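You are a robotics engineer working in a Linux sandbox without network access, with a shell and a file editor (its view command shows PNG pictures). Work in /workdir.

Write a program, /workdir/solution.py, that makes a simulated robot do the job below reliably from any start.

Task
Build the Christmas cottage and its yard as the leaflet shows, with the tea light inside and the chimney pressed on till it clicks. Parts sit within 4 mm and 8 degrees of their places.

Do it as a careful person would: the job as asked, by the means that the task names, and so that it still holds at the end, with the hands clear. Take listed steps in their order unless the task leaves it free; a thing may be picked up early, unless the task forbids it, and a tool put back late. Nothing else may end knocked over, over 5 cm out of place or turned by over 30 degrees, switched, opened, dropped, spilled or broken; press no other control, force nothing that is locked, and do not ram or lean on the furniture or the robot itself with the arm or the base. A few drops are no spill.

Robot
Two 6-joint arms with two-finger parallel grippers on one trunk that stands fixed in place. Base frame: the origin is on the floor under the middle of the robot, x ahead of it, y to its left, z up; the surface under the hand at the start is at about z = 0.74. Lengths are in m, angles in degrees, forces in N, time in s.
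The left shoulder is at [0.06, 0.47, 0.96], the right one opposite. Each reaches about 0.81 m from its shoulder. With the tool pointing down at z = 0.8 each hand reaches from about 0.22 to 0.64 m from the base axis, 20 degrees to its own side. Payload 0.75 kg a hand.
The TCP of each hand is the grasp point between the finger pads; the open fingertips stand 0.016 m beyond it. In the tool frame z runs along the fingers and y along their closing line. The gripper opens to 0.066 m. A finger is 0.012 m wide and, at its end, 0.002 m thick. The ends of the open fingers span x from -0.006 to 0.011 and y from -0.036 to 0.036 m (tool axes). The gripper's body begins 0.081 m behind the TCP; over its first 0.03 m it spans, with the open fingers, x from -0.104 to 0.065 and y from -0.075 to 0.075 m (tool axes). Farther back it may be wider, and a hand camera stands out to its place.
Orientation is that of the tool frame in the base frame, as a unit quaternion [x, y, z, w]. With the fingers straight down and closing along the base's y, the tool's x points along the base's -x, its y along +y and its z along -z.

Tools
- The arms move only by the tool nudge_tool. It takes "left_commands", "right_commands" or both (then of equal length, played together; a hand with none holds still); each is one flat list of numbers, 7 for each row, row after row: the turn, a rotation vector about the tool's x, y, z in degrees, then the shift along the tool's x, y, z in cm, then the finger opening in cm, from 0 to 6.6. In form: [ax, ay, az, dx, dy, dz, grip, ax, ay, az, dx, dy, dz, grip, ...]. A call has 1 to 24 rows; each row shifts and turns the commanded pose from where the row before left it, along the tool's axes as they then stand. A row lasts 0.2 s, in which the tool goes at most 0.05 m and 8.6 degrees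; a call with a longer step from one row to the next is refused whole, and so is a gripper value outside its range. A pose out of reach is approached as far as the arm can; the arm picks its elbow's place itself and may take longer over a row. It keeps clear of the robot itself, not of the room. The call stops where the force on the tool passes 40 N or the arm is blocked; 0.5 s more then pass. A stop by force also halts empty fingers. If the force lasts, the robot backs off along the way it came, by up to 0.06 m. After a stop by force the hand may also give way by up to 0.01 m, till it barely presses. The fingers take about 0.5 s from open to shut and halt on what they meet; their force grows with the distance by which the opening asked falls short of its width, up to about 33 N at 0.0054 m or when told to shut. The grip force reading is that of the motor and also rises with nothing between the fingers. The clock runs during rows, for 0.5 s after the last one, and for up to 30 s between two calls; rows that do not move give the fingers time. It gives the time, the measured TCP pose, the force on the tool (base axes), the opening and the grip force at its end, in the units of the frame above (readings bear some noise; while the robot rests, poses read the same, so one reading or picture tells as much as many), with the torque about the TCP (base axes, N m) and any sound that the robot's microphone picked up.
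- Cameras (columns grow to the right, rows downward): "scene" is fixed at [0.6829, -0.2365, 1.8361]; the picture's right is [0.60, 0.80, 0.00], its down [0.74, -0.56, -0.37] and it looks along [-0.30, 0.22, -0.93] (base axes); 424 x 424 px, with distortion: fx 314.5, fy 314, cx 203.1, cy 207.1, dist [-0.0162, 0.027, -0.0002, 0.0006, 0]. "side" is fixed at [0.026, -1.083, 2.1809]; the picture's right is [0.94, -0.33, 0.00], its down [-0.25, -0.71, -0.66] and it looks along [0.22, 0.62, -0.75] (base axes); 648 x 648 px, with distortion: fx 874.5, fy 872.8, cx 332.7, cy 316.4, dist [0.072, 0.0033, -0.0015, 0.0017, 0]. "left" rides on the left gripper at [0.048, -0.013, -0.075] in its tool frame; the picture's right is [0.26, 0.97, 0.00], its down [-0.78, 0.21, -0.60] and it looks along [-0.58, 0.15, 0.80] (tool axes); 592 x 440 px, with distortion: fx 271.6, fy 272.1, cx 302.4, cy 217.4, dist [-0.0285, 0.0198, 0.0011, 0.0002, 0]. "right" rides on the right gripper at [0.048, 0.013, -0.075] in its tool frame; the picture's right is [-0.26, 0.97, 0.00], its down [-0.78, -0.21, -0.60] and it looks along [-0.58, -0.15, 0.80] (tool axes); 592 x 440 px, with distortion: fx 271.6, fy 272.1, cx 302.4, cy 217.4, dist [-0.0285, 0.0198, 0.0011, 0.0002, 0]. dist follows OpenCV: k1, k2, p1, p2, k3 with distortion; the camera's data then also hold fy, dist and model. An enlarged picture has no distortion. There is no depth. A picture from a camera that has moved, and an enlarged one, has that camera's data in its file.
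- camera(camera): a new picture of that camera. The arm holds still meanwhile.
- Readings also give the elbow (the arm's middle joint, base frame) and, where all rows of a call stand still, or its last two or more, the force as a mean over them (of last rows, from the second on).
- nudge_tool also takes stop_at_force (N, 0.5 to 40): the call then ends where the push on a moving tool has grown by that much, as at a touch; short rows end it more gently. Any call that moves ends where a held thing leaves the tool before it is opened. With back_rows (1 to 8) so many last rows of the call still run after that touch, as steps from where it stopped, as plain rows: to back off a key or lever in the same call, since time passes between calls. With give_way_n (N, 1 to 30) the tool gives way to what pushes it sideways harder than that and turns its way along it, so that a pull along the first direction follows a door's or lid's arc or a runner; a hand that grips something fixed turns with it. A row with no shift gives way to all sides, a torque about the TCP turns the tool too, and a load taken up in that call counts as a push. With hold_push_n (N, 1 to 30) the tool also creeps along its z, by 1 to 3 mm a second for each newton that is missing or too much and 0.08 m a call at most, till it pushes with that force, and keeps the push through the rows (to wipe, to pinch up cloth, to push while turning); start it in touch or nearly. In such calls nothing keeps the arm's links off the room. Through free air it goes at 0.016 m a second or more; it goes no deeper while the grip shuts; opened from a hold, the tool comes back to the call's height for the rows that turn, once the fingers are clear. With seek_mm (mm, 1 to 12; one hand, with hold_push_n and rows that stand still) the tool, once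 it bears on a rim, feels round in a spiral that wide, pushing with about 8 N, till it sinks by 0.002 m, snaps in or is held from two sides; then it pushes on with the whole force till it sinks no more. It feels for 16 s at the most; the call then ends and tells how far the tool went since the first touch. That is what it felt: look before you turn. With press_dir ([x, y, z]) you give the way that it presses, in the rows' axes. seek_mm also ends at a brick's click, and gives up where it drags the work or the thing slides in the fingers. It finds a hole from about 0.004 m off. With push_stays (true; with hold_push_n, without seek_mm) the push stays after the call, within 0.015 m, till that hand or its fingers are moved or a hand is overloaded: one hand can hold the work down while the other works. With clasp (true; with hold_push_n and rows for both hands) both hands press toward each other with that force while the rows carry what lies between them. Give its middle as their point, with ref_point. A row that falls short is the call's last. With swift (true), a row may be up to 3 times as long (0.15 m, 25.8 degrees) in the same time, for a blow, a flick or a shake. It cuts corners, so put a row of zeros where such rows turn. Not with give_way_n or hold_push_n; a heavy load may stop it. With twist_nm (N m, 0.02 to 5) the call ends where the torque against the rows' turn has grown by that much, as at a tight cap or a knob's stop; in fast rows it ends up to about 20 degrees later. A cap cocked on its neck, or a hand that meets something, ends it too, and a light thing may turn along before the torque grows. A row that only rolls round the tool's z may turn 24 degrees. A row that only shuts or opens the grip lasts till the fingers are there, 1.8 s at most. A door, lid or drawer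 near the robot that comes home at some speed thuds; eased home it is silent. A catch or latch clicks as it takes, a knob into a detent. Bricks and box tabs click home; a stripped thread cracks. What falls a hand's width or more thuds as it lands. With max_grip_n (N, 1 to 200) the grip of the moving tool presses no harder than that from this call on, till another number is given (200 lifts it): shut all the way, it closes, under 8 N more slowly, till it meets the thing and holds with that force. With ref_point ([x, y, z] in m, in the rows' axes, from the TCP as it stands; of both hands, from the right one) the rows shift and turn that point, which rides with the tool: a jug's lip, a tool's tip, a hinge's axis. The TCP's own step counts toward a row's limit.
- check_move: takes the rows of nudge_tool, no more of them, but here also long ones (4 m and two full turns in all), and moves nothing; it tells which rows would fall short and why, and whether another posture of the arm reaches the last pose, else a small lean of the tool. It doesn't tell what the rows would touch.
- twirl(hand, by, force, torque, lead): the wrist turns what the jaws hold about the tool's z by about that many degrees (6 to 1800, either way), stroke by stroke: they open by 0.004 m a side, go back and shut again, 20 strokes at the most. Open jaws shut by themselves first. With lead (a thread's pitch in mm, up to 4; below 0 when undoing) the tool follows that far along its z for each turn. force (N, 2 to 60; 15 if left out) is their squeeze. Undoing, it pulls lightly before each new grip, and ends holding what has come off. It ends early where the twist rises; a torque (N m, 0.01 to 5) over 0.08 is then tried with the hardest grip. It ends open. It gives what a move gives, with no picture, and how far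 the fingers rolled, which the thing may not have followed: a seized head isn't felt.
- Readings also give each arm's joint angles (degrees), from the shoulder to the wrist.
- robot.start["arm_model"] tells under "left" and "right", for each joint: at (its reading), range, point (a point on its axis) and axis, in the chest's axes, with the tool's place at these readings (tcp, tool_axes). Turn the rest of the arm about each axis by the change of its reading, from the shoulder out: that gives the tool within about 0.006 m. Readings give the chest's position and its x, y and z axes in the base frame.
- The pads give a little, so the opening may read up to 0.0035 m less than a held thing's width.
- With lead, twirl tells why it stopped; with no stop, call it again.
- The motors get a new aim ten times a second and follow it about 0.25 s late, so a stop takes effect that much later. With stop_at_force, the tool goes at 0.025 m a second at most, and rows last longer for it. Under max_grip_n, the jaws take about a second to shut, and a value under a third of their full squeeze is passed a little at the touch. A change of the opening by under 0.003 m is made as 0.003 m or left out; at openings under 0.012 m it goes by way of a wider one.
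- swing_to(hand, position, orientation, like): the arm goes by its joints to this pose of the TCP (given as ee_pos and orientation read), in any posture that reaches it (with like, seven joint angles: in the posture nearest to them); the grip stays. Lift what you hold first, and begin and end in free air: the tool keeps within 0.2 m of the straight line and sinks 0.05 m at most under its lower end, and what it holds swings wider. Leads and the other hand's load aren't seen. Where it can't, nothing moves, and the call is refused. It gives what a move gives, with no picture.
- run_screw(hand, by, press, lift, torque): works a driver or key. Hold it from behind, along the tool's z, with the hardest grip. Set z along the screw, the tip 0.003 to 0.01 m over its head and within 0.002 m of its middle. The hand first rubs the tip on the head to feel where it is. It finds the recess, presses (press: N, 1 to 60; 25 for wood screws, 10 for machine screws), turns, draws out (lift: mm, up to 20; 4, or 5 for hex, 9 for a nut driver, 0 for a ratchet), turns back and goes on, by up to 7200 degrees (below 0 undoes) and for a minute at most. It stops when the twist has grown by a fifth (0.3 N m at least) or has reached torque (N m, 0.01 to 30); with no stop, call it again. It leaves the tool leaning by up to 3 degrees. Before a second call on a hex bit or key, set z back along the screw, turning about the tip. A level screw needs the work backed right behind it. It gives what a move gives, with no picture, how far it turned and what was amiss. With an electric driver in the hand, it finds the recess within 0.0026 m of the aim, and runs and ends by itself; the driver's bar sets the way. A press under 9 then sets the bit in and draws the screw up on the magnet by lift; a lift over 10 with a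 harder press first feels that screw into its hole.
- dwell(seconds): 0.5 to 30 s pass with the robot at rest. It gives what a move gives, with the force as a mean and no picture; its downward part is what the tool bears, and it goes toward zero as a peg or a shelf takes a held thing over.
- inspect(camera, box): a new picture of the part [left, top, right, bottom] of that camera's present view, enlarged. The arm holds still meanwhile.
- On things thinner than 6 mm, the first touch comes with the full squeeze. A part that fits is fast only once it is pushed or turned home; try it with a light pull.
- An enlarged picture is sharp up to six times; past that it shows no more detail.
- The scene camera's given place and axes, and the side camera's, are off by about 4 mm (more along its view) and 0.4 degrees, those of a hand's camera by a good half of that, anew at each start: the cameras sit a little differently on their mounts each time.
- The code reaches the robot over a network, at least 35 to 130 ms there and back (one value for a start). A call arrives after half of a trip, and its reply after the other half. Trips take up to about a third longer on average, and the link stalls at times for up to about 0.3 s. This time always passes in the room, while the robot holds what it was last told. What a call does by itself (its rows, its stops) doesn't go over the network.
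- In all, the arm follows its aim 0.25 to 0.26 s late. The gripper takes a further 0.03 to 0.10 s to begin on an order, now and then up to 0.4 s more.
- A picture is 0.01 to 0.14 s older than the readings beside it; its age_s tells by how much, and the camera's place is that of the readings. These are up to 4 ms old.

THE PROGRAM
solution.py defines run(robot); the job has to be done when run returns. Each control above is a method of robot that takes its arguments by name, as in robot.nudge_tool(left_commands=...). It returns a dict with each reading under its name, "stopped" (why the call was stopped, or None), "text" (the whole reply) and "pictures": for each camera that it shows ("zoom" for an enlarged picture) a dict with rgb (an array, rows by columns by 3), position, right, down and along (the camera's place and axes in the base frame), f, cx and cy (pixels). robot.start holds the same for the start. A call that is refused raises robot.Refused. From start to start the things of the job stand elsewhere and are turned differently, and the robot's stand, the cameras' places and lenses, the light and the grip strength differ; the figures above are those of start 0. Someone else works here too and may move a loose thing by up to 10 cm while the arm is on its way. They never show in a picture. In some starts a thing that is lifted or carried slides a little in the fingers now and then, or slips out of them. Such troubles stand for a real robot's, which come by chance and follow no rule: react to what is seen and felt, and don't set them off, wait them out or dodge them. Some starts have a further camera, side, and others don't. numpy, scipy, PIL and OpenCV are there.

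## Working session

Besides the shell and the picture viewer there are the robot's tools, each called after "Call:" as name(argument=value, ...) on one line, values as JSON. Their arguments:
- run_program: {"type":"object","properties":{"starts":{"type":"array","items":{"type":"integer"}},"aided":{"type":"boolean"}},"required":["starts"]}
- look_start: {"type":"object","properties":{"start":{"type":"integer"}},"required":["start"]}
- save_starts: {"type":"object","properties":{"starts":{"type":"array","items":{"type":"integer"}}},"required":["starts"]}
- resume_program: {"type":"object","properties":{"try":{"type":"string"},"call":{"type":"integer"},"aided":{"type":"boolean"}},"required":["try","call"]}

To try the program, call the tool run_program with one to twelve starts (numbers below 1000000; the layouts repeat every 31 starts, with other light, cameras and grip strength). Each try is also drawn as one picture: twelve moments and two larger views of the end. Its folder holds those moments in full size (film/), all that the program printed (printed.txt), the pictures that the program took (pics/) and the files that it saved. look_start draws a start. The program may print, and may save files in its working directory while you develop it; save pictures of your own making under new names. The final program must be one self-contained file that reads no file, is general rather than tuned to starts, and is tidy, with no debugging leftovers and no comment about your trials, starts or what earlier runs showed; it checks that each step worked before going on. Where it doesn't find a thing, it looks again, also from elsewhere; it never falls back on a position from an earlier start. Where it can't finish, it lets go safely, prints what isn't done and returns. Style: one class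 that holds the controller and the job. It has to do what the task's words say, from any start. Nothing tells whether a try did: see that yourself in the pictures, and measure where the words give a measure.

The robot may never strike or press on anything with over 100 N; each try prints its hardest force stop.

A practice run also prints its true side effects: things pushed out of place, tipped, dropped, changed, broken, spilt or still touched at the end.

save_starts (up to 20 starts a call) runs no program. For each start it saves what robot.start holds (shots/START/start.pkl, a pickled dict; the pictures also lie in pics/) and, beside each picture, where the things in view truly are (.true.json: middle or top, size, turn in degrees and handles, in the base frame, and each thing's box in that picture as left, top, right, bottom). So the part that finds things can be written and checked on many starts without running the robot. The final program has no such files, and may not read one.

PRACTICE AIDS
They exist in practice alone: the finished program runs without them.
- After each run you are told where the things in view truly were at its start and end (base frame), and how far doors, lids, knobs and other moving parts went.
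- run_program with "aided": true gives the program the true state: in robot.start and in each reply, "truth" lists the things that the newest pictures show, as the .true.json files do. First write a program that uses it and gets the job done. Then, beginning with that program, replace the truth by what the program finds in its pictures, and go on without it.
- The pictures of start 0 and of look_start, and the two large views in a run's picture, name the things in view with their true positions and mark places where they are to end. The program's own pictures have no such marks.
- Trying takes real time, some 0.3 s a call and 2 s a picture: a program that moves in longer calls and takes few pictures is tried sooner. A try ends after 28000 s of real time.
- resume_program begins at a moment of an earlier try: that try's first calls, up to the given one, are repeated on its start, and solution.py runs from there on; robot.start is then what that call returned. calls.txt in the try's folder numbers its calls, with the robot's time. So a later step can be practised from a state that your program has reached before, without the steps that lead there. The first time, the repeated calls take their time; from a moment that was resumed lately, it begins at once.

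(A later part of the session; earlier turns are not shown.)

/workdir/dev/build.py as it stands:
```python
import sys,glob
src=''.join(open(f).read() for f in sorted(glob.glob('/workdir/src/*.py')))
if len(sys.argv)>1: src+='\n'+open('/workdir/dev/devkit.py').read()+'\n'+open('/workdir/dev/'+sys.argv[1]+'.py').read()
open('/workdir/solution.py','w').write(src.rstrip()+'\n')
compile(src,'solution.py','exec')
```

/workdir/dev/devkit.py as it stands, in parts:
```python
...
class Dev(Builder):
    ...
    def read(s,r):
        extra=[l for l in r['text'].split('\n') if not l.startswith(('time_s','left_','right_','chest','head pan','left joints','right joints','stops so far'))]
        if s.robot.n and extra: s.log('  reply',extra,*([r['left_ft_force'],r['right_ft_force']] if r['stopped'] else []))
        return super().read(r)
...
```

```bash
cd /workdir && cat src/g_handle.py
```

```text
    # ------------------------------------------------------------ handling a part

    def confirm(self, arms, focus, close=None):
        """Looks, and gives up the step if a thing of the focus is not where it should be."""
        for name in self.look(arms, focus, close):
            if not self.things[name].holder:
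                self.things[name].sure = False
            raise Trouble(f"the {name} is not where it was expected")

    def close_on(self, arm, item, grip):
        """Shuts the fingers on a part, which they centre between them."""
        middle = pose(None, PADS)
        off = twist_between(middle, inverse(arm.tool) @ item.pose @ grip.pose @ middle) * [1, 0, 1, 0, 1, 0]
        self.set_grip(arm, 0, max_grip_n=PARTS[item.kind].squeeze)
        self.log("closed", item.name, arm.opening * 1e3, grip.width * 1e3, off * U)
        if not max(grip.width - 0.009, 0.0012) < arm.opening < grip.width + 0.006:
            item.faults.append(grip.rank)
            self.set_grip(arm, grip.opening)
            return False
        if item.holder:
            item.holder.load = None
        item.hold, item.holder, item.grip, item.parent = twisted(middle, off) @ inverse(grip.pose @ middle), arm, grip, None
        arm.load, item.done = item, False
        self.clicked &= item.kind != "chimney"
        self.refresh()
        self.rebind(item, self.slopes(None, 0 * Z), spread_of(0.2, 0.5))
        self.unsettle(item, 1.2)
        return True

    def take(self, item, link, back=Z):
        """Comes at a part from above, or from another direction, and lifts it."""
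        arm, grip, within, parent = link.arm, altered(link.grip, opening=link.opening), link.grip.pose, item.parent
        arm.grip, item.pose = grip.opening, link.frame
        try:
            self.travel(arm, shifted(item.pose @ within, 0.045 * back), room=[item.pose @ within])
        except Trouble:
            item.faults.append(grip.rank)
            raise
        self.confirm([arm], [parent, item] if parent else [item], skin_of(item))
        self.move(arm, shifted(item.pose @ within, 0.016 * back), pace=0.015)
        self.move(arm, shifted(item.pose @ within, 0.006 * back), pace=0.01)
        self.move(arm, item.pose @ within, pace=0.006)
        self.settle(arm, item.pose @ within, 1.8 * MM, 2)
        if parent:
            self.unsettle(parent, 2)
        if not self.close_on(arm, item, grip):
            item.sure = False
            raise Trouble(f"the fingers missed the {item.name}")
        self.move(arm, shifted(arm.tool, 0.02 * Z), pace=0.008, rest=0, free=False)
        housed = parent is self.things["base"]
        self.move(arm, shifted(arm.tool, max(0.025, housed * PARTS[item.kind].entry) * Z), pace=0.015, rest=2)

    def scoop(self, item):
        """Takes a fallen wall by an edge under which a finger has room; it comes straight between the fingers as they rise."""
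        body, up, obstacles = item.shape.solids[0], Y * np.sign(item.pose[2, 1]), self.others()
        opening, best = 0.03, Record(cost=np.inf)

        def edge_grip(point, inward, side, lean, offset):
            rotation = turn(np.cross(up, inward) * lean * DEG) @ np.c_[np.cross(side * up, inward), side * up, inward]
            return pose(rotation, point - rotation @ [PADS[0], -side * offset, 0.007])

        for plane in body.planes[np.abs(body.planes[:, 1]) < 0.5]:
            ends = body.corners[(body.corners @ plane[:3] + plane[3] > -0.1 * MM) & (body.corners @ up < 0)]
            for share, side, lean, arm in product((0.2, 0.35, 0.5, 0.65, 0.8), (1, -1), range(0, 56, 5), self.arms.values()):
                edge = ([share, 1 - share] @ ends, -plane[:3], side)
                tool = item.pose @ edge_grip(*edge, lean, opening / 2 - 0.003)
                cost = sum(self.strain(arm, stage) for stage in (tool, backed(tool, 0.045), shifted(tool, 0.09 * Z)))
                cost += (lean / 25) ** 2 + 2 * abs(share - 0.5) - plane[2]
                stages = (arm_things(arm.hand, backed(tool, back), opening) for back in (0, 0.02, 0.045))
                if cost < best.cost and all(gap(pieces[:2], obstacles, MM) >= MM and gap(pieces[2:], obstacles, 0.008) >= 0.008
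                                            for pieces in stages):
                    best = Record(cost=cost, arm=arm, frame=item.pose, opening=opening, straight=edge_grip(*edge, 0, 0.002),
                                  grip=Record(pose=inverse(item.pose) @ tool, width=0.01, rank=-1))
        if best.cost == np.inf:
            raise Trouble(f"no finger gets under the {item.name}")
        self.log("SCOOP", best.arm.hand, best.cost, best.straight[:3, 3] * 1e3, (item.pose @ best.grip.pose)[:3, 2], item.pose[:3, 1])
        self.take(item, best, -(item.pose @ best.grip.pose)[:3, 2])
        item.hold, item.grip = inverse(best.straight), altered(PARTS[item.kind].grips[0], rank=-1)
        self.move(best.arm, shifted(best.arm.tool, 0.045 * Z), pace=0.015, rest=2)
        self.unsettle(item, 3)
        self.look([best.arm], [item], skin_of(item))

    def hand_over(self, item, meeting):
        """Passes the held part to the other hand."""
        giver, taker, opening = item.holder, self.partner(item.holder), item.grip.opening
        item.hold = meeting.hold
        self.travel(giver, meeting.frame @ inverse(item.hold))
        taker.grip = meeting.grip.opening
        self.travel(taker, backed(item.pose @ meeting.grip.pose, 0.06), alone=True)
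        self.unsettle(item, 2)
        self.confirm([giver, taker], [item], skin_of(item))
        self.move(taker, backed(item.pose @ meeting.grip.pose, 0.025), pace=0.015)
        self.look([taker], [item])
        self.move(taker, backed(item.pose @ meeting.grip.pose, 0.008), pace=0.01)
        self.move(taker, item.pose @ meeting.grip.pose, pace=0.006)
        self.settle(taker, item.pose @ meeting.grip.pose, 1.5 * MM, 3)
        passed = self.close_on(taker, item, meeting.grip)
        if passed:
            self.set_grip(giver, opening)
        leaving = giver if passed else taker
        self.move(leaving, backed(leaving.tool, 0.06), pace=0.015, rest=2)
        if not passed:
            raise Trouble(f"the other hand missed the {item.name}")
        self.confirm([giver, taker], [item], skin_of(item))

    def fit_in(self, item, parent, link):
        """Sets the held part into its seat and lets it go. The other hand watches."""
        arm, helper, entry = item.holder, self.partner(item.holder), PARTS[item.kind].entry
        spot, base = inverse(parent.pose) @ link.frame, self.things["base"]
        support = base if parent.name == "roof" else parent
        feet = item.shape.skin[item.shape.skin[:, 2] < item.shape.skin[:, 2].min() + MM]
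        wide = np.ptp(feet[:, 0]) > 0.05 and item.kind not in FLAT_FOOTED

        def over(height, aside=0 * Z):
            return shifted(parent.pose @ spot, height * Z + aside) @ inverse(item.hold)

        def error():
            return twist_between(parent.pose @ spot, item.pose)

        def entered():
            heights = (carry(item.pose, feet) - carry(parent.pose @ spot, feet))[:, 2]
            return error()[2] < max(entry - 0.0035, 0.0025) and (item.kind in FLAT_FOOTED or heights.max() < entry - 0.002)

        def look(close=False, size=0):
            mouth = carry(shifted(parent.pose @ spot, entry * Z), item.shape.skin[item.shape.skin[:, 2] < 0.02])
            self.unsettle(support, min(size, 0.7))
            self.unsettle(item, size)
            self.confirm(watchers, [support, item], np.vstack([mouth, skin_of(item)]) if close else None)

        self.travel(arm, over(entry + 0.03), room=[over(0)])
        busy = [piece for height in (0, entry + 0.03) for piece in arm_things(arm.hand, over(height), link.opening)]
        views = self.viewpoints(helper, [moved(item, shifted(link.frame, height * Z)) for height in (entry, 0)],
                                link.frame[:3, 3] + (entry + feet[0, 2]) * Z, 0.2, over(0)[:3, 1], busy)
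        watchers = [helper, arm] if self.watch_from(views, alone=True) else [arm]
        look(size=2)
        link = self.easiest(arm, item, [parent.pose @ spot], self.held_grip(item), entry + 0.01)
        if not link:
            raise Trouble(f"the {item.name} sits badly in the fingers")
        drift = 0 * Z
        for attempt in range(12):
            closing = unit(arm.tool[:3, 1] * [1, 1, 0])
            aside = np.sqrt(max(attempt - 2, 0)) * MM * (1.2 * np.cos(2.4 * attempt) * np.cross(Z, closing)
                                                         + 0.7 * np.sin(2.4 * attempt) * closing)
            self.move(arm, over(entry + 0.013), pace=0.01, rest=2)
            if attempt % 4 == 0:
                look(close=True)
            for height in (0.008, 0.003):
                self.move(arm, over(entry + height, aside - drift), pace=0.005)
            self.log("hover", error() * U)
            self.move(arm, over(entry - 0.0015, aside - drift), pace=0.003, free=False)
            self.log("touch", error() * U)
            drift += 0.25 * (error()[:3] - aside) * [1, 1, 0]
            self.press(arm, arm.aim, 4, -0.5 * MM * Z)
            self.log("press", error() * U, 4)
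            if not (wide or entered()) and error()[2] < entry - 1.2 * MM and norm(error()[:2]) < 1.6 * MM + norm(aside):
                self.press(arm, arm.aim, 2.5, -2.5 * MM * Z)
                self.log("press", error() * U, 10)
            sunk = entered()
            if sunk and wide:
                look(size=1.5)
                self.log("level", error() * U)
            if entered() and self.lower(arm, over, error, look):
                break
            self.move(arm, shifted(arm.tool, (entry + 0.02 - error()[2]) * Z), pace=0.008, rest=0, free=False)
            if sunk or attempt % 4 == 1:
                look(size=1)
        else:
            raise Trouble(f"the {item.name} doesn't go in")
        self.let_go(arm, link.opening, parent)
        self.unsettle(support, 1)
        self.confirm(watchers, [support, item], skin_of(item))
        self.log("RESULT", item.name, error() * U)

    def lower(self, arm, over, error, look):
        """Lowers a part that has begun to go in; tells whether it got down to its seat."""
        kind = PARTS[arm.load.kind]
        jams, enough = 0, (0.0015, 0.004, 0.005) if kind.round else (0.0015, 0.002, kind.entry / 4)
        while jams < 3:
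            height = error()[2] - 0.012 if error()[2] > 0.016 else -0.002 - 0.0015 * jams
            self.move(arm, over(height), pace=0.006, free=False)
            self.log("lower", height * 1e3, error() * U)
            if height < 0 or error()[2] > height + 0.004:
                look(size=0.7)
                self.log("lowered", error() * U)
                if error()[2] < enough[jams]:
                    return True
                if norm(error()[3:]) > 5 * DEG and not kind.round:
                    break
                jams += 1
        return False

    def press_home(self, item):
        """Presses the chimney down with the shut fingers, ever harder, till it is heard to click."""
        top = item.shape.skin[:, 2].max()
        grips = [Record(pose=grip_pose(Z * (top + 0.006), 0, 0, tilt), width=0, opening=0.006) for tilt in (0, 15, -15, 30, -30, 45, -45)]
        links = [self.easiest(arm, item, ways_round(item.pose, 24), grip, 0.04) for arm in self.arms.values() for grip in grips]
        if not any(links):
            raise Trouble(f"the {item.name} can't be pressed")
        link = min(filter(None, links), key=lambda link: link.cost - 6 * (link.frame @ link.grip.pose)[2, 2] ** 2)
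        arm, within = link.arm, inverse(item.pose) @ link.frame @ link.grip.pose
        arm.grip = 0.04
        self.travel(arm, shifted(item.pose @ within, 0.035 * Z), room=[item.pose @ within])
        self.confirm([arm], [self.things["base"], item], skin_of(item))
        arm.grip = 0.004
        for height in (0.01, 0, -0.007):
            self.move(arm, shifted(item.pose @ within, height * Z), pace=0.006, free=height >= 0)
        start, shift = arm.aim, 0 * Z
        for force in (5, 10, 15, 20, 25, 29):
            shift += (item.pose @ within - arm.tool)[:3, 3] * [1, 1, 0]
            reply = self.press(arm, start, force, shift)
            self.log("home", force, (inverse(item.pose) @ arm.tool @ inverse(within))[:3, 3] * 1e3, reply[arm.hand + "_ft_force"])
            if self.clicked or reply["stopped"] or carry(arm.tool, 0.017 * Z)[2] < item.pose[2, 3] + top - 0.01:
                break
        self.press(arm, start, 0, 0 * Z)
        arm.grip = 0.04
        self.move(arm, shifted(item.pose @ within, 0.035 * Z), pace=0.012, rest=2, free=False)
        self.unsettle(item, 2)
        self.confirm([arm], [self.things["base"], item], skin_of(item))
        self.log("HOME", error := difference(item.kind, self.things["roof"].pose @ flat(0, 0, 60.5), item.pose) * U)

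    def set_down(self, item, link):
        """Puts the held part down on level ground."""
        arm = item.holder
        self.travel(arm, shifted(link.frame, 0.04 * Z) @ inverse(item.hold), room=[link.frame @ inverse(item.hold)])
        self.unsettle(item, 2)
        self.look([arm], [item], skin_of(item))
        for height in (0.012, -0.001):
            self.move(arm, shifted(link.frame, height * Z) @ inverse(item.hold), pace=0.006, free=height > 0)
        self.let_go(arm, link.opening)
        self.confirm([arm], [item], skin_of(item))

    def let_go(self, arm, opening, parent=None):
        """Opens the fingers and draws them up, clear of the part."""
        item = self.unload(arm, spread_of(1.5, 2), parent)
        self.set_grip(arm, opening)
        rise = skin_of(item)[:, 2].max() - carry(arm.tool, PADS)[2] + 0.025
        self.move(arm, shifted(arm.tool, min(rise, 0.04) * Z), pace=0.012, rest=2)
```

```bash
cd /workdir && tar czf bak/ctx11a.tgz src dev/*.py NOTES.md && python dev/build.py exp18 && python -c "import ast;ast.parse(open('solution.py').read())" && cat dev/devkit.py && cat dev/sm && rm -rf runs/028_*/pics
```

```text
import pickle,time,os,traceback
np.set_printoptions(precision=2,suppress=True,linewidth=200)
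U=np.array([1e3]*3+[1/DEG]*3)
def draw(view,things,targets=None,scale=1,spacing=3):
    im=cv2.resize(np.clip(view.rgb[...,::-1],0,255).astype(np.uint8),None,fx=scale,fy=scale,interpolation=cv2.INTER_CUBIC)
    e=outline(view,things,targets or things,spacing)
    if not len(e.points): return im
    off,sure=find_edges(view,e,2.5)
    for p,o,s in zip(project(view,e.points),off,sure):
        c=(0,255,0) if s>0.1 and abs(o)<1.6 else (255,0,255)
        q=np.round((p+0.5)*scale-0.5).astype(int); im[max(q[1],0):q[1]+1+(scale>1),max(q[0],0):q[0]+1+(scale>1)]=c
    return im
CAP=1450
class Counted:
    def __init__(s,robot): s.r=robot; s.start=robot.start; s.Refused=robot.Refused; s.n=0; s.truth={}; s.t=0; s.last=robot.start
    def __getattr__(s,name):
        f=getattr(s.r,name)
        def call(**k):
            s.n+=1
            if s.n>CAP: raise RuntimeError('call cap')
            r=f(**k); s.t=r.get('time_s',s.t); s.last=r; return r
        return call
class Dev(Builder):
    def __init__(s,robot):
        s.logf=open('log.txt','w'); s.moves=[]; s.k=0; s.t0=time.time(); s.keep=True
        if {'left','right'}<=set(robot.start.get('pictures') or ()): super().__init__(Counted(robot))
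        else: s.robot=Counted(robot)
    def log(s,*a):
        print('[%d %.0fs]'%(s.robot.n,s.robot.t),*[('%.2f'%x if isinstance(x,float) else x) for x in a],file=s.logf,flush=True)
    def note(s,t): s.notes=getattr(s,'notes',[])+[t]
    def send(s,arm,aims,rest=0,**o):
        before=(arm.aim.copy(),arm.joints.copy()); r=super().send(arm,aims,rest,**o)
        s.moves.append((arm.hand,before,aims,arm.aim.copy(),arm.joints.copy(),o,r['stopped'],s.robot.n))
        return r
    def seek(s,shots,item):
        before=item.pose; s.notes=[]; got=super().seek(shots,item)
        if s.notes:
            s.log('  seek#%d'%s.k,item.name,*s.notes,*(['->',difference(item.kind,before,item.pose)*U] if got else [])); s.notes=[]
            V=[s.aimed(h).views[-1] for h in shots]; cv2.imwrite('see/%03d.jpg'%s.k,np.hstack([draw(v,s.others(),[item])[:min(u.size[1] for u in V)] for v in V]),[1,90]); s.k+=1
        return got
    def recover(s):
        s.save('trouble'); super().recover()
    def doubt(s):
        s.log('  doubt'); super().doubt()
    def read(s,r):
        extra=[l for l in r['text'].split('\n') if not l.startswith(('time_s','left_','right_','chest','head pan','left joints','right joints','stops so far'))]
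        if s.robot.n and extra: s.log('  reply',extra,*([r['left_ft_force'],r['right_ft_force']] if r['stopped'] else []))
        return super().read(r)
    def hand_over(s,item,meeting):
        super().hand_over(item,meeting); s.log('passed',item.name)
    def fit(s,shot,targets,others=None):
        r=super().fit(shot,targets,others); s.lastfit=(r,targets); s.fits=getattr(s,'fits',[])[-5:]+[(r,targets)]; return r
    def correct(s,slopes,expected,change,left):
        s.lastfit=next(f for f in s.fits if f[0].slopes is slopes); super().correct(slopes,expected,change,left)
    def observe(s,shot,targets,others=None):
        got=super().observe(shot,targets,others); r,T=s.lastfit; d=r.change.reshape(-1,6)*U
        s.log('  see#%d'%s.k,shot.camera[0],'sur %.1f'%np.sqrt(r.change@np.linalg.solve(r.expected,r.change)),' '.join('%s%s:%d/%d(%.1f)'%('' if got.get(t.name,0)>=.55 else '~',t.name[:4]+t.name[-1]*t.name[-1].isdigit(),f,n,norm(x[:3])) for t,f,n,x in zip(T,r.found,r.seen,d) if n>=12 and (t.holder or t.name in BOARDS or t.name==getattr(s,'current','') or f<.55*n)),
              ' '.join('!%s:%.2f'%(t.name,got[t.name]) for t in targets if not any(t is u for u in T) and t.name in got))
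        if s.keep:
            s.aimed(shot); os.makedirs('see',exist_ok=True)
            cv2.imwrite('see/%03d.jpg'%s.k,np.hstack([draw(v,others+targets if others else s.others(),targets)[:min(u.size[1] for u in shot.views)] for v in shot.views]),[1,90])
            if len(shot.views)>1 and shot.arm:
                v=shot.views[-1]; s.dump('see/%03d.pkl'%s.k,Record(view=Record(**{**vars(v),'rgb':cv2.imencode('.jpg',v.rgb.astype(np.uint8),[1,96])[1]}),things={n:moved(t,t.pose) for n,t in s.things.items()},fixed=s.fixed,held=[t.name for t in s.things.values() if t.holder]))
        s.k+=1
        return got
    def plan(s,item,*a,**k):
        t=time.process_time(); p=super().plan(item,*a,**k); tl=lambda g:'%d/r%d'%(np.degrees(np.arctan2(-g.pose[2,0],-g.pose[2,2])),g.rank)
        s.log('PLAN',item.name,'%.1fs'%(time.process_time()-t),*(('start',p.start.arm.hand,tl(p.start.grip),float(p.start.cost),'end',p.end.arm.hand,tl(p.end.grip),float(p.end.cost),'meet %s %.1f'%(tl(p.meeting.grip),p.meeting.cost) if p.meeting else 'STOP %s'%(p.end.frame[:3,3]*1e3).round() if p.stopover else '','= %.1f'%p.cost) if p else ('none',)))
        return p
    def pinpoint(s,item):
        before=item.pose; shots=super().pinpoint(item); s.aimed(shots[-1]); os.makedirs('see',exist_ok=True)
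        cv2.imwrite('see/pin%03d.jpg'%s.k,np.hstack([draw(h.views[-1],s.others(),[item])[:424] for h in shots]),[1,90])
        s.log('PIN#%d'%s.k,item.name,item.sure,middle_of(item)*1e3,'tilt %.0f'%np.degrees(np.arccos(item.pose[2,2].clip(-1,1))),*getattr(s,'notes',[])); s.notes=[]
        s.k+=1
        if not item.sure: s.pin=(item.name,before,shots); s.save('pin'); del s.pin
        return shots
    def dump(s,path,obj):
        class P(pickle.Pickler):
            def persistent_id(p,o): return 'marks' if isinstance(o,np.ndarray) and o.ndim==2 and o.shape[1]==14 else next((k for k,v in SHAPES.items() if v is o),None) if isinstance(o,Record) and hasattr(o,'solids') else None
        with open(path,'wb') as f: P(f).dump(obj)
    def save(s,name):
        s.dump('cp_%s_%d.pkl'%(name.replace(' ',''),s.robot.n),(s.robot.n,{k:v for k,v in vars(s).items() if k not in('robot','logf','fits','lastfit')+('moves',)*(name!='end')}))
    def restore(s,path):
        class Up(pickle.Unpickler):
            def persistent_load(p,k): return SHAPES.get(k)
        n,d=Up(open(path,'rb')).load(); d.pop('t0'); vars(s).update(d); s.robot.n=n
def truths(reply):
    t=reply.get('truth') or []
    return t['things'] if isinstance(t,dict) else t
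def run(robot):
    b=Dev(robot)
    try: body(b)
    except Exception: traceback.print_exc(file=b.logf); print('EXC')
    b.save('end')
#!/usr/bin/env python3
# usage: sm RUN [START..] : one line per step
import sys,glob,re
run='%03d'%int(sys.argv[1])
for d in sorted(glob.glob(f'/workdir/runs/{run}_start*'),key=lambda d:int(d.split('start')[1])):
    s=d.split('start')[1]
    if sys.argv[2:] and s not in sys.argv[2:]: continue
    out=[]; cur=['pre',0,0,[],0]
    def flush():
        n,taps,ho,tr,c=cur
        t=[]
        for x in tr:
            if t and t[-1][0]==x: t[-1][1]+=1
            else: t.append([x,1])
        out.append(n.replace(' ','')+':%d'%taps+'H'*ho+(' @%s['%c+'; '.join(x+('*%d'%k if k>1 else '') for x,k in t)+']' if t else ''))
    for l in open(d+'/log.txt'):
        m=re.match(r'\[(\d+) \d+s\] (.*)',l)
        if not m:
            if re.match(r'\S*(Error|Trouble|Refused)',l): cur[3].append('EXC '+l.strip()[:80])
            continue
        c,t=m.groups()
        if t.startswith('====='): flush(); cur=[re.sub(r' \d+s real','',t[6:]),0,0,[],c]
        elif t.startswith('touch'): cur[1]+=1
        elif t.startswith('passed'): cur[2]+=1
        elif t.startswith('TROUBLE'): cur[3].append(t[8:].replace('the ','').replace(cur[0],'X').replace('is not where it was expected','?').replace('no grip takes X to its place','noplan'))
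        elif t.startswith(('GAVE UP','NOT ','ASIDE')): cur[3].append(t[:7] if t[0]=='G' else t[:40])
        elif t.startswith('  reply'): cur[3].append('<'+re.sub(r"[\[\]']|None |sound: ",'',t[8:])[:40]+'>')
    flush(); print(s+':',' '.join(out))
```

```bash
cd /workdir && cat src/d_control.py
```

```text
# ---------------------------------------------------------------- the controller and the job

SAG = np.array([[0, 1.45, 0.45, 0, 0.1, 0], [0, 2, 1, 0, 0, 0]]) * DEG                  # at half a metre's reach, and per metre
PLAY = np.array([[0.16, 1.25, 0.4, 0.04, 0.15, 0.12], [0, 1.5, 0.3, 0, 0, 0]]) * DEG  # half the dead band, likewise
BREAKAWAY = np.array([0.15, 0.1, 0.3, 0.3, 0.4, 0.3]) * DEG                           # the step that takes up all the play
SCATTER = np.array([0.05, 0.17, 0.3, 0.1, 0.18, 0.1]) * DEG                           # of the lag, from move to move
STIFFNESS = np.array([43, 265, 227, 10, 37, 10])                                      # N m per radian
OFFSETS, STAND, LOCAL, MOUNT = (slice(start, start + 6) for start in range(0, 24, 6))
LOCAL_SPREAD = spread_of(1.0, 0.22)
ARM_SPREAD = linalg.block_diag(np.diag((np.array([1, 1.5, 1.5, 1.5, 2.5, 2.5]) * DEG) ** 2),
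                               spread_of(4, 0.4), LOCAL_SPREAD, spread_of(2.5, 0.25))
SEATED = spread_of((0.6, 0.6, 0.3), (0.7, 0.7, 1.5))
ROUGHLY = spread_of((12, 12, 0.4), (0.05, 0.05, 4))
WIDE = 0.066
TABLE_TOP = 0.74
FINEST = 0.28 * MM                                            # the size of a pixel past which enlarging is of no use
PADS = np.array([3, 0, 8]) * MM                               # the middle of the pads, in the tool frame
TABLE_GRID = np.stack(np.meshgrid(np.arange(0.1, 1.0, 0.005), np.arange(-0.9, 0.9, 0.005), [TABLE_TOP]), -1)[:, :, 0]
OUTLOOKS = [(0.45, 0.28, 0.42, 55, 12), (0.38, 0.16, 0.32, 70, 40), (0.57, 0.2, 0.34, 58, 30),  # x, y, distance, angles
            (0.38, 0.45, 0.33, 70, 0), (0.62, 0.42, 0.35, 58, 0)]
BENCH = fixture(box("hand", (-300, 165), (-620, 620), (790, 836), False))             # on which the arms stand
NOWHERE = flat(0, 0, -5000)
HANDOVER_COST, STOPOVER_COST = 5, 5
FLAT_FOOTED = ("tea light", "chimney", "roof")
PANELS = ("gable", "window wall", "door wall")
TRIES = 4
ATTITUDES = Rotation.from_quat(np.random.default_rng(0).normal(size=(3000, 4))).as_matrix()


def grip_pose(point, depth, spin, tilt):
    """The tool's pose with a point that far from its fingertips. A positive tilt lowers the hand's camera."""
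    rotation = turn(Z * spin * DEG) @ turn(-Y * tilt * DEG) @ DOWN
    return pose(rotation, point - rotation @ [PADS[0], 0, 0.017 - depth])


def eye_pose(arm, target, distance, elevation, azimuth):
    """The tool's pose from which its camera sees a target past the fingers."""
    sight = turn(Z * azimuth * DEG) @ turn(Y * elevation * DEG) @ X
    rotation = turn(Z * (azimuth - 15 * SIDE[arm.hand]) * DEG) @ turn(Y * (elevation - 68) * DEG) @ DOWN
    return pose(rotation, target - sight * distance - rotation @ arm.lens[:3, 3])


def part(kind, entry, holds, turns, spins=(0, 180), play=8, squeeze=200, ends=()):
    """How a kind of part is handled, from millimetres and degrees.

    entry: how far over its seat it begins to go in; holds: where it may be taken, each as x, z, its width there,
    the distance from the fingertips and a cost; turns: in how many ways round it fits; spins: from which
    sides it can be taken; play: the room that is left to each open finger; ends: holds from its top to its foot,
    for when it lies, each as z, its length there and the distance from the fingertips.
    """
    tilts = [sign * tilt for tilt in (10, 20, 30, 45, 60, 75, 90, 105, 120, 135) for sign in (1, -1)] + [0]
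    ways = [(grip_pose(np.array([x, 0, z]) * MM, depth * MM, spin, tilt), width, cost + ((tilt - 15) / 35) ** 2, rank)
            for rank, (x, z, width, depth, cost) in enumerate(holds) for spin in ((0,) if turns > 4 else spins) for tilt in tilts]
    ways += [(pose(turn(X * side * DEG), Z * z * MM) @ grip_pose(Z * abs(tilt) / 14 * MM, depth * MM, spin, tilt), width, 5, len(holds))
             for z, width, depth in ends for spin in (0, 180)
             for side, tilt in ([(90, 0)] if turns > 4 else product((90, -90), (0, 20, -20, 40, -40)))]
    grips = [Record(pose=tool, width=width * MM, opening=min((width + 2 * play) * MM, WIDE), cost=cost, rank=rank)
             for tool, width, cost, rank in ways if gap(fingers(tool, (width + 4) * MM), [thing(kind, np.eye(4))], MM) > 0]
    return Record(kind=kind, entry=entry * MM, grips=sorted(grips, key=lambda grip: grip.cost), turns=turns, round=turns > 4,
                  squeeze=squeeze)


def altered(record, **changes):
    return Record(**{**vars(record), **changes})


PARTS = {handling.kind: handling for handling in (
    part("post", 15, [(0, 58, 18, 13, 0), (0, 25, 18, 6, 1)], 1, spins=(0, 90, 180, 270)),
    part("gable", 70, [(0, 88, 4, 13, 0), (-20, 68, 4, 9, 1), (20, 68, 4, 9, 1)], 2),
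    part("window wall", 70, [(0, 60, 4, 13, 0), (-30, 62, 4, 9, 1), (30, 62, 4, 9, 1)], 2),
    part("door wall", 70, [(0, 63, 4, 13, 0), (-30, 62, 4, 9, 1), (30, 62, 4, 9, 1)], 2),
    part("roof", 12, [(0, 55, 14, 6, 0), (-35, 55, 14, 6, 1), (35, 55, 14, 6, 1)], 2),
    part("fence", 12, [(0, 23, 6, 13, 0), (-28, 25, 9, 9, 1), (28, 25, 9, 9, 1)], 2, ends=[(18, 32, 2)]),
    part("tea light", 5, [(0, 13.5, 38, 5, 0), (0, 9, 38, 9, 1)], 24, play=7, squeeze=12),
    part("chimney", 12, [(0, 28.5, 21, 7, 0), (0, 13, 17, 5, 1), (0, 6, 17, 5, 1)], 24, ends=[(15.5, 31, 4)]),
    part("green tree", 12, [(0, 20, 41, 7, 0), (0, 64, 25, 9, 0.5), (0, 88, 15, 8, 2.5), (0, 4, 22, 6, 2)], 24, play=9),
    part("red tree", 12, [(0, 20, 37, 7, 0), (0, 52, 25, 9, 1), (0, 71, 15, 8, 2.5), (0, 4, 22, 6, 2)], 24, play=9),
    part("pink tree", 12, [(0, 20, 33, 7, 0), (0, 40, 25, 9, 2), (0, 58, 14, 6, 3), (0, 4, 22, 6, 2)], 24, play=9),
    part("snowman", 12, [(0, 39, 23, 10, 0), (0, 15, 32, 8, 1), (0, 52, 22, 8, 1)], 24),
    part("lamp", 12, [(0, 76, 19, 11, 0), (0, 7, 15, 5, 1), (0, 38, 5.4, 9, 1)], 24))}
BOARDS = ("base", "board", "rack")
STOCK = {
    "rack": [*[(f"post {index + 1}", "post", (x, -110)) for index, x in enumerate((98, 32, -34, -100))],
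             ("gable 1", "gable", (-85, 10)), ("gable 2", "gable", (-85, 85)),
             ("door wall", "door wall", (-65, -50)), ("window wall", "window wall", (65, -50))],
    "board": [("snowman", "snowman", BOARD_HOLES["snowman"]), ("lamp", "lamp", BOARD_HOLES["lamp"]),
              ("fence 1", "fence", (75, -50)), ("fence 2", "fence", (75, -105))],
}
LOOSE = ("roof", "green tree", "pink tree", "red tree", "tea light", "chimney")
STEPS = [                                                     # in the leaflet's order: the part, on what it goes, and where
    *[(f"post {index + 1}", "base", flat(x, y, 0, 90 * index)) for index, (x, y) in enumerate(SOCKETS)],
    ("tea light", "base", flat(0, 35)),
    ("gable 1", "base", flat(53, 35, 0, 90)), ("gable 2", "base", flat(-53, 35, 0, 90)),
    ("window wall", "base", flat(0, 72)), ("door wall", "base", flat(0, -2)),
    ("roof", "base", flat(0, 35, 62)), ("chimney", "roof", flat(0, 0, 60.5)),
    *[(name, "base", flat(*spot)) for name, spot in YARD_HOLES.items()],
    ("fence 1", "base", flat(-58, -86)), ("fence 2", "base", flat(58, -86)),
]


def stances(kind):
    """The ways in which a thing may rest: rotations, and for each how deep it sits in a hole."""
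    if kind in BOARDS + ("roof",):
        ways = [(yaw, tilt, 0, 0) for yaw in range(0, 360, 10) for tilt in ((0, 12) if kind == "roof" else (0,))]
    else:
        spins, sink = ((0,) if PARTS[kind].round else (0, 90, 180, 270)), -SHAPES[kind].skin[:, 2].min()
        ways = [(yaw, tilt, spin, 0) for yaw in range(0, 360, 20) for tilt in (45, 90, 104, 135) for spin in spins]
        ways += [(yaw, tilt, 0, depth) for yaw in range(0, 360, 360 if PARTS[kind].round else 15)
                 for tilt, depth in ((0, 0), (0, sink), (180, 0))]
    ways = np.array(ways, float)
    return Rotation.from_euler("ZXZ", ways[:, :3], degrees=True).as_matrix(), ways[:, 3]


def ways_round(frame, turns):
    """The poses that a part with that much symmetry can't be told from; a round one's first has its y axis level."""
    start = np.arctan2(frame[2, 1], frame[2, 0]) / DEG if turns > 4 else 0
    return [frame @ flat(0, 0, 0, start + 360 * index / turns) for index in range(turns)]


def difference(kind, first, second):
    """The twist from one pose of a thing to another, apart from what its symmetry hides."""
    if kind in PARTS and PARTS[kind].round:
        return np.r_[second[:3, 3] - first[:3, 3], turn_of(tip_over(first[:3, 2], second[:3, 2]))]
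    return min((twist_between(frame, second) for frame in ways_round(first, PARTS[kind].turns if kind in PARTS else 1)), key=norm)


def backed(tool, distance):
    return shifted(tool, -distance * tool[:3, 2])


def skin_of(item):
    return carry(item.pose, item.shape.skin)


def middle_of(item):
    return carry(item.pose, item.shape.middle)


class Trouble(Exception):
    """A step did not work."""


class Builder:
    """Keeps one joint estimate of the arms' errors and of all things' poses, and builds the kit by it."""

    def __init__(self, robot):
        self.robot, self.spread, self.things, self.fixed, self.arms = robot, np.zeros((0, 0)), {}, [], {}
        self.moment, self.clicked = 0, False
        for hand in SIDE:
            self.arms[hand] = Record(hand=hand, slot=self.allot(ARM_SPREAD), error=np.zeros(24), joints=None, grip=WIDE, load=None)
        self.scene = Record(slot=self.allot(spread_of(6, 0.4)), error=np.zeros(6))
        self.read(robot.start)
        for hand, arm in self.arms.items():
            self.restart(arm)
            arm.lens = inverse(tool_at(hand, arm.joints)) @ view_of(robot.start["pictures"][hand]).pose

    # ------------------------------------------------------------ the estimate

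    def allot(self, spread):
        start = len(self.spread)
        self.spread = linalg.block_diag(self.spread, spread)
        return slice(start, len(self.spread))

    def add(self, name, kind, frame, spread, parent=None):
        item = self.things[name] = thing(kind, frame, name)
        item.slot, item.holder, item.sure, item.done, item.faults = self.allot(spread), None, parent is not None, False, []
        self.put(item, frame, spread, parent)
        return item

    def rebind(self, item, slopes, spread):
        """From now on the item's error is these slopes times the other errors, plus one of its own."""
        rows = slopes @ self.spread
        self.spread[item.slot], self.spread[:, item.slot] = rows, rows.T
        self.spread[item.slot, item.slot] = rows @ slopes.T + spread

    def put(self, item, frame, spread, parent=None):
        """Notes that the item stands there, as far as its parent stands where it is thought to."""
        self.rebind(item, self.slopes(parent, frame[:3, 3]), spread)
        item.pose, item.parent = frame, parent

    def loosen(self, item, spread):
        """Allows for a move of the item, and with it of all that stands on it."""
        slopes = np.zeros((len(self.spread), 6))
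        for other in self.things.values():
            carrier = other
            while carrier and carrier is not item:
                carrier = carrier.parent
            if carrier:
                slopes[other.slot] = lever(other.pose[:3, 3] - item.pose[:3, 3])
        self.spread += slopes @ spread @ slopes.T

    def slopes(self, body, point):
        """How the errors move a thing, an arm's tool or nothing, as a twist at that point."""
        result = np.zeros((6, len(self.spread)))
        if body is None:
            return result
        if hasattr(body, "hand"):
            _, points, axes = chain(body.hand, body.joints + body.error[OFFSETS])
            result[:, body.slot.start:body.slot.start + 18] = np.c_[
                np.c_[np.cross(axes, point - points), axes].T, lever(point - points[0]), lever(point - body.tool[:3, 3])]
            return result
        result = self.slopes(body.holder, point)
        if body.slot:
            result[:, body.slot] = lever(point - body.pose[:3, 3]) @ both(body.holder.tool[:3, :3] if body.holder else np.eye(3))
        return result

    def camera_slopes(self, shot, point):
        result = self.slopes(shot.arm, point)
        reach = lever(point - shot.views[0].pose[:3, 3])
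        if shot.arm:
            result[:, shot.arm.slot.stop - 6:shot.arm.slot.stop] = reach @ both(shot.arm.tool[:3, :3])
        else:
            result[:, self.scene.slot] = reach
        return result

    def correct(self, slopes, expected, change, left):
        """Takes in a measurement: it changed something that had covariance `expected`, and `left` remains."""
        gain = self.spread @ slopes.T @ np.linalg.inv(expected)
        self.spread -= gain @ (expected - left) @ gain.T
        self.spread = (self.spread + self.spread.T) / 2
        change = gain @ change
        for body in [*self.arms.values(), self.scene]:
            body.error = body.error + change[body.slot]
        for item in self.things.values():
            if item.holder:
                item.hold = twisted(item.hold, difference(item.kind, item.hold, twisted(item.hold, change[item.slot])))
            else:
                item.pose = twisted(item.pose, change[item.slot])
        self.refresh()

    def stand(self, arm):
        foot = pose(None, shoulder(arm.hand))
        return twisted(foot, arm.error[STAND]) @ inverse(foot)

    def true_tool(self, arm, joints):
        return twisted(self.stand(arm) @ tool_at(arm.hand, joints + arm.error[OFFSETS]), arm.error[LOCAL])

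    def joints_to(self, arm, tool):
        """What the joints read when the tool truly is there, or None where it can't be."""
        joints = joints_for(arm.hand, inverse(self.stand(arm)) @ twisted(tool, -arm.error[LOCAL]))
        return None if joints is None else joints - arm.error[OFFSETS]

    def refresh(self):
        for arm in self.arms.values():
            arm.tool = self.true_tool(arm, arm.joints)
            if arm.load:
                arm.load.pose = arm.tool @ arm.load.hold

    def note_joints(self, arm, reading):
        """Takes in a pose reading. What was known of the arm's local error fades as it moves on."""
        joints = joints_for(arm.hand, reading)
        if arm.joints is not None:
            keep = np.exp(-norm(joints - arm.joints) / 0.8)
            local = slice(arm.slot.start + LOCAL.start, arm.slot.start + LOCAL.stop)
            arm.error[LOCAL] *= keep
            self.spread[local] *= keep
            self.spread[:, local] *= keep
            self.spread[local, local] += (1 - keep ** 2) * LOCAL_SPREAD
        arm.joints = joints

    def read(self, reply):
        for hand, arm in self.arms.items():
            self.note_joints(arm, pose(Rotation.from_quat(reply[hand + "_orientation"]).as_matrix(), reply[hand + "_ee_pos"]))
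            arm.opening = reply[hand + "_opening"]
        self.moment += 1
        self.clicked |= any(sound in reply["text"] for sound in ("snap", "click"))
        self.refresh()
        return reply

    # ------------------------------------------------------------ looking

    def shoot(self, camera, box=None):
        reply = self.robot.inspect(camera=camera, box=box) if box else self.robot.camera(camera=camera)
        view = view_of(reply["pictures"]["zoom" if box else camera])
        shot = Record(camera=camera, arm=self.arms.get(camera), views=[view], given=view.pose, moment=self.moment)
        if shot.arm:
            self.note_joints(shot.arm, view.pose @ inverse(shot.arm.lens))
            self.refresh()
        return self.aimed(shot)

    def aimed(self, shot):
        """Gives the shot's views the camera's pose and the hands' poses as they are now thought to have been."""
        for view in shot.views:
            if not shot.arm:
                view.pose = twisted(shot.given, self.scene.error)
            if shot.moment == self.moment:
                view.hands = [piece for arm in self.arms.values() for piece in (
                    fingers(arm.tool, arm.opening) if arm is shot.arm else arm_things(arm.hand, arm.tool, arm.opening))]
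                if shot.arm:
                    view.pose = shot.arm.tool @ twisted(shot.arm.lens, shot.arm.error[MOUNT])
        return shot

    def enlarge(self, shot, points):
        """Adds an enlarged picture of those points to the shot."""
        view = shot.views[0]
        pixels = np.clip(project(view, points), 0, view.size - 1)
        finest = FINEST * view.focal[0] / norm(points.mean(0) - view.pose[:3, 3])
        size = view.size * np.clip(((np.ptp(pixels, axis=0) + 24) / view.size).max(), np.clip(finest, 1 / 6, 1), 1)
        corner = np.clip((pixels.min(0) + pixels.max(0) - size) / 2, 0, view.size - size)
        shot.views += self.shoot(shot.camera, [int(edge) for edge in (*corner, *(corner + size))]).views
        return self.aimed(shot)

    def others(self, *spared):
        """The room and all things but these."""
        return [item for item in [*self.things.values(), *self.fixed] if not any(item is other for other in spared)]

    def fit(self, shot, targets, others=None):
        """Finds the edges of some things in the shot, near where they are expected."""
        others, views = others or self.others(*targets), self.aimed(shot).views
        slopes = np.vstack([self.slopes(item, item.pose[:3, 3]) - self.camera_slopes(shot, item.pose[:3, 3])
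                            for item in targets])
        expected = slopes @ self.spread @ slopes.T + np.kron(np.eye(len(targets)), spread_of(0.15, 0.1))
        start = search(views[0], others, targets, expected)
        start = align(views[:1], others, targets, expected, start, (7, 4)).change
        result = align(views, others, targets, expected, start, (5, 2.5) if len(views) > 1 else (2.5,))
        return altered(result, slopes=slopes, expected=expected, share=(result.found + 4) / (result.seen + 4),
                       overall=(result.found.sum() + 15) / (result.seen.sum() + 20))

    def observe(self, shot, targets, others=None):
        """Corrects the estimate by the things that show where expected; gives the share of their edges that is found."""
        result, spread = self.fit(shot, targets, others), self.spread.copy()
        if self.fixed and result.overall < 0.75:
            self.doubt()
            wider = self.fit(shot, targets, others)
            result, self.spread = (wider, self.spread) if wider.overall > max(result.overall + 0.1, 0.8) else (result, spread)
        shares, whole = {}, result.seen.sum()
        while True:
            shares.update({item.name: share for item, share, seen in zip(targets, result.share, result.seen) if seen >= 12})
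            amiss = result.share < 0.48
            if not amiss.any() and result.found.sum() >= max(15, 0.35 * whole):
                self.correct(result.slopes, result.expected, result.change, result.spread)
                self.aimed(shot)
                return shares
            targets = [item for item, bad, seen in zip(targets, amiss, result.seen) if amiss.any() and seen and not bad]
            if not targets:
                return dict.fromkeys(shares, 0)
            result = self.fit(shot, targets, others)

    def observe_all(self, shots, targets=None):
        """Observes some things, or all whose poses are known, in each shot; gives each one's best share."""
        found = [self.observe(shot, targets or [item for item in self.things.values() if item.sure]) for shot in shots]
        return {name: max(shares.get(name, 0) for shares in found) for name in set().union(*found)}

    def calibrate(self, arm):
        """Finds how the hand's camera sits, from the open fingertips in its picture."""
        shot = self.shoot(arm.hand)
        shot.moment, shot.views[0].hands = None, []
        tips = [thing(kind, arm.tool @ pose(None, side * Y * arm.opening / 2))
                for kind, side in (("fingertip", 1), ("other fingertip", -1))]
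        for tip in tips:
            tip.holder, tip.slot = arm, None
        self.observe(shot, tips, [thing("backdrop", arm.tool)])

    # ------------------------------------------------------------ moving

    def send(self, arm, aims, rest=0, **options):
        """Plays one row for each of these joint aims, then some that stand still."""
        rows = []
        for joints in aims:
            step = inverse(arm.command) @ tool_at(arm.hand, joints)
            rows.append(np.round(np.r_[turn_of(step[:3, :3]) / DEG, step[:3, 3] * 100], 2))
            arm.command, arm.aim = arm.command @ pose(turn(rows[-1][:3] * DEG), rows[-1][3:] / 100), joints
        rows = [[*map(float, row), round(arm.grip * 100, 2)] for row in rows + [np.zeros(6)] * rest]
        for start in range(0, len(rows), 24):
            reply = self.read(self.robot.nudge_tool(**{arm.hand + "_commands": sum(rows[start:start + 24], [])}, **options))
            if reply["stopped"]:
                self.restart(arm)
                break
        for other in self.arms.values():
            if other.load and other.opening < 1 * MM:
                item = self.unload(other, spread_of(20, 20))
                item.faults.append(item.grip.rank)
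                item.sure, item.pose = False, pose(item.pose[:3, :3], [*item.pose[:2, 3], TABLE_TOP])
                raise Trouble(f"the {item.name} slipped out of the fingers")
        return reply

    def unload(self, arm, spread, parent=None):
        item = arm.load
        item.holder = arm.load = None
        self.put(item, item.pose, spread, parent)
        return item

    def restart(self, arm):
        """At the start and after a stop, the robot's command is about where the tool is."""
        arm.aim, arm.command = arm.joints, tool_at(arm.hand, arm.joints)
        arm.bias, arm.doubt, arm.synced = np.zeros(6), np.full(6, DEG ** 2), False

    def swing(self, arm, goal):
        """Takes the arm through free air to a pose, after which the robot's command is exactly known."""
        joints = joints_for(arm.hand, goal)
        self.read(self.robot.swing_to(hand=arm.hand, position=goal[:3, 3].tolist(), like=np.insert(joints / DEG, 2, 0).tolist(),
                                      orientation=Rotation.from_matrix(goal[:3, :3]).as_quat().tolist()))
        arm.aim, arm.command, arm.bias, arm.synced = joints, goal, np.zeros(6), True

    def follow(self, arm, path, pace=0.035, rest=1, free=True, **options):
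        """Takes the joints' readings along a path, making up for their sag and play; in free air it learns the rest."""
        aims, aim, last, first = [], arm.aim, arm.joints, arm.joints
        for joints in path:
            reach = [1, norm((chain(arm.hand, joints)[1][4] - shoulder(arm.hand))[:2]) - 0.5]
            way = np.clip((joints - last) / BREAKAWAY, -1, 1)
            goal = joints - arm.bias - reach @ SAG + way * (reach @ PLAY)
            step = twist_between(tool_at(arm.hand, aim), tool_at(arm.hand, goal))
            count = int(max(norm(step[:3]) / pace, norm(step[3:]) / (7 * DEG), norm(goal - aim) / (12 * DEG))) + 1
            aims += [aim + (goal - aim) * (index + 1) / count for index in range(count)]
            aim, last = goal, joints
        reply = self.send(arm, aims, rest, **options)
        if free and not reply["stopped"]:
            arm.doubt += (0.2 * SCATTER) ** 2 + 4 * SCATTER ** 2 * min(norm(last - first), 1)
            gain = arm.doubt / (arm.doubt + SCATTER ** 2 + ((1 - np.abs(way)) * (reach @ PLAY)) ** 2)
            arm.bias, arm.doubt = arm.bias + gain * (arm.joints - last), arm.doubt * (1 - gain)
        return reply

    def line(self, arm, start, goal, pace=0.03):
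        """The joints' readings along a straight line of the tool."""
        step = twist_between(start, goal)
        count = int(max(norm(step[:3]) / pace, norm(step[3:]) / (6.5 * DEG))) + 1
        path = [self.joints_to(arm, between(start, goal, (index + 1) / count)) for index in range(count)]
        if any(joints is None for joints in path):
            raise Trouble("a place is out of reach")
        return path

    def move(self, arm, goal, pace=0.03, **options):
        return self.follow(arm, self.line(arm, arm.tool, goal, pace), pace * 1.15, **options)

    def press(self, arm, start, force, shift):
        """Bears down with about that force more than at the aim `start` with a shift, and with none sideways."""
        tool, points, axes = chain(arm.hand, arm.joints)
        start = start + np.linalg.solve(np.c_[np.cross(axes, tool[:3, 3] - points), axes].T, np.r_[shift, 0 * Z])
        goal = start - force * np.cross(axes, carry(tool, PADS) - points)[:, 2] / STIFFNESS
        count = int(norm(twist_between(arm.command, tool_at(arm.hand, goal))[:3]) / 0.005) + 1
        return self.send(arm, [arm.aim + (goal - arm.aim) * (index + 1) / count for index in range(count)], 1)

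    def set_grip(self, arm, opening, **options):
        arm.grip = float(np.clip(opening, 0, WIDE))
        return self.send(arm, [], 3, **options)
```

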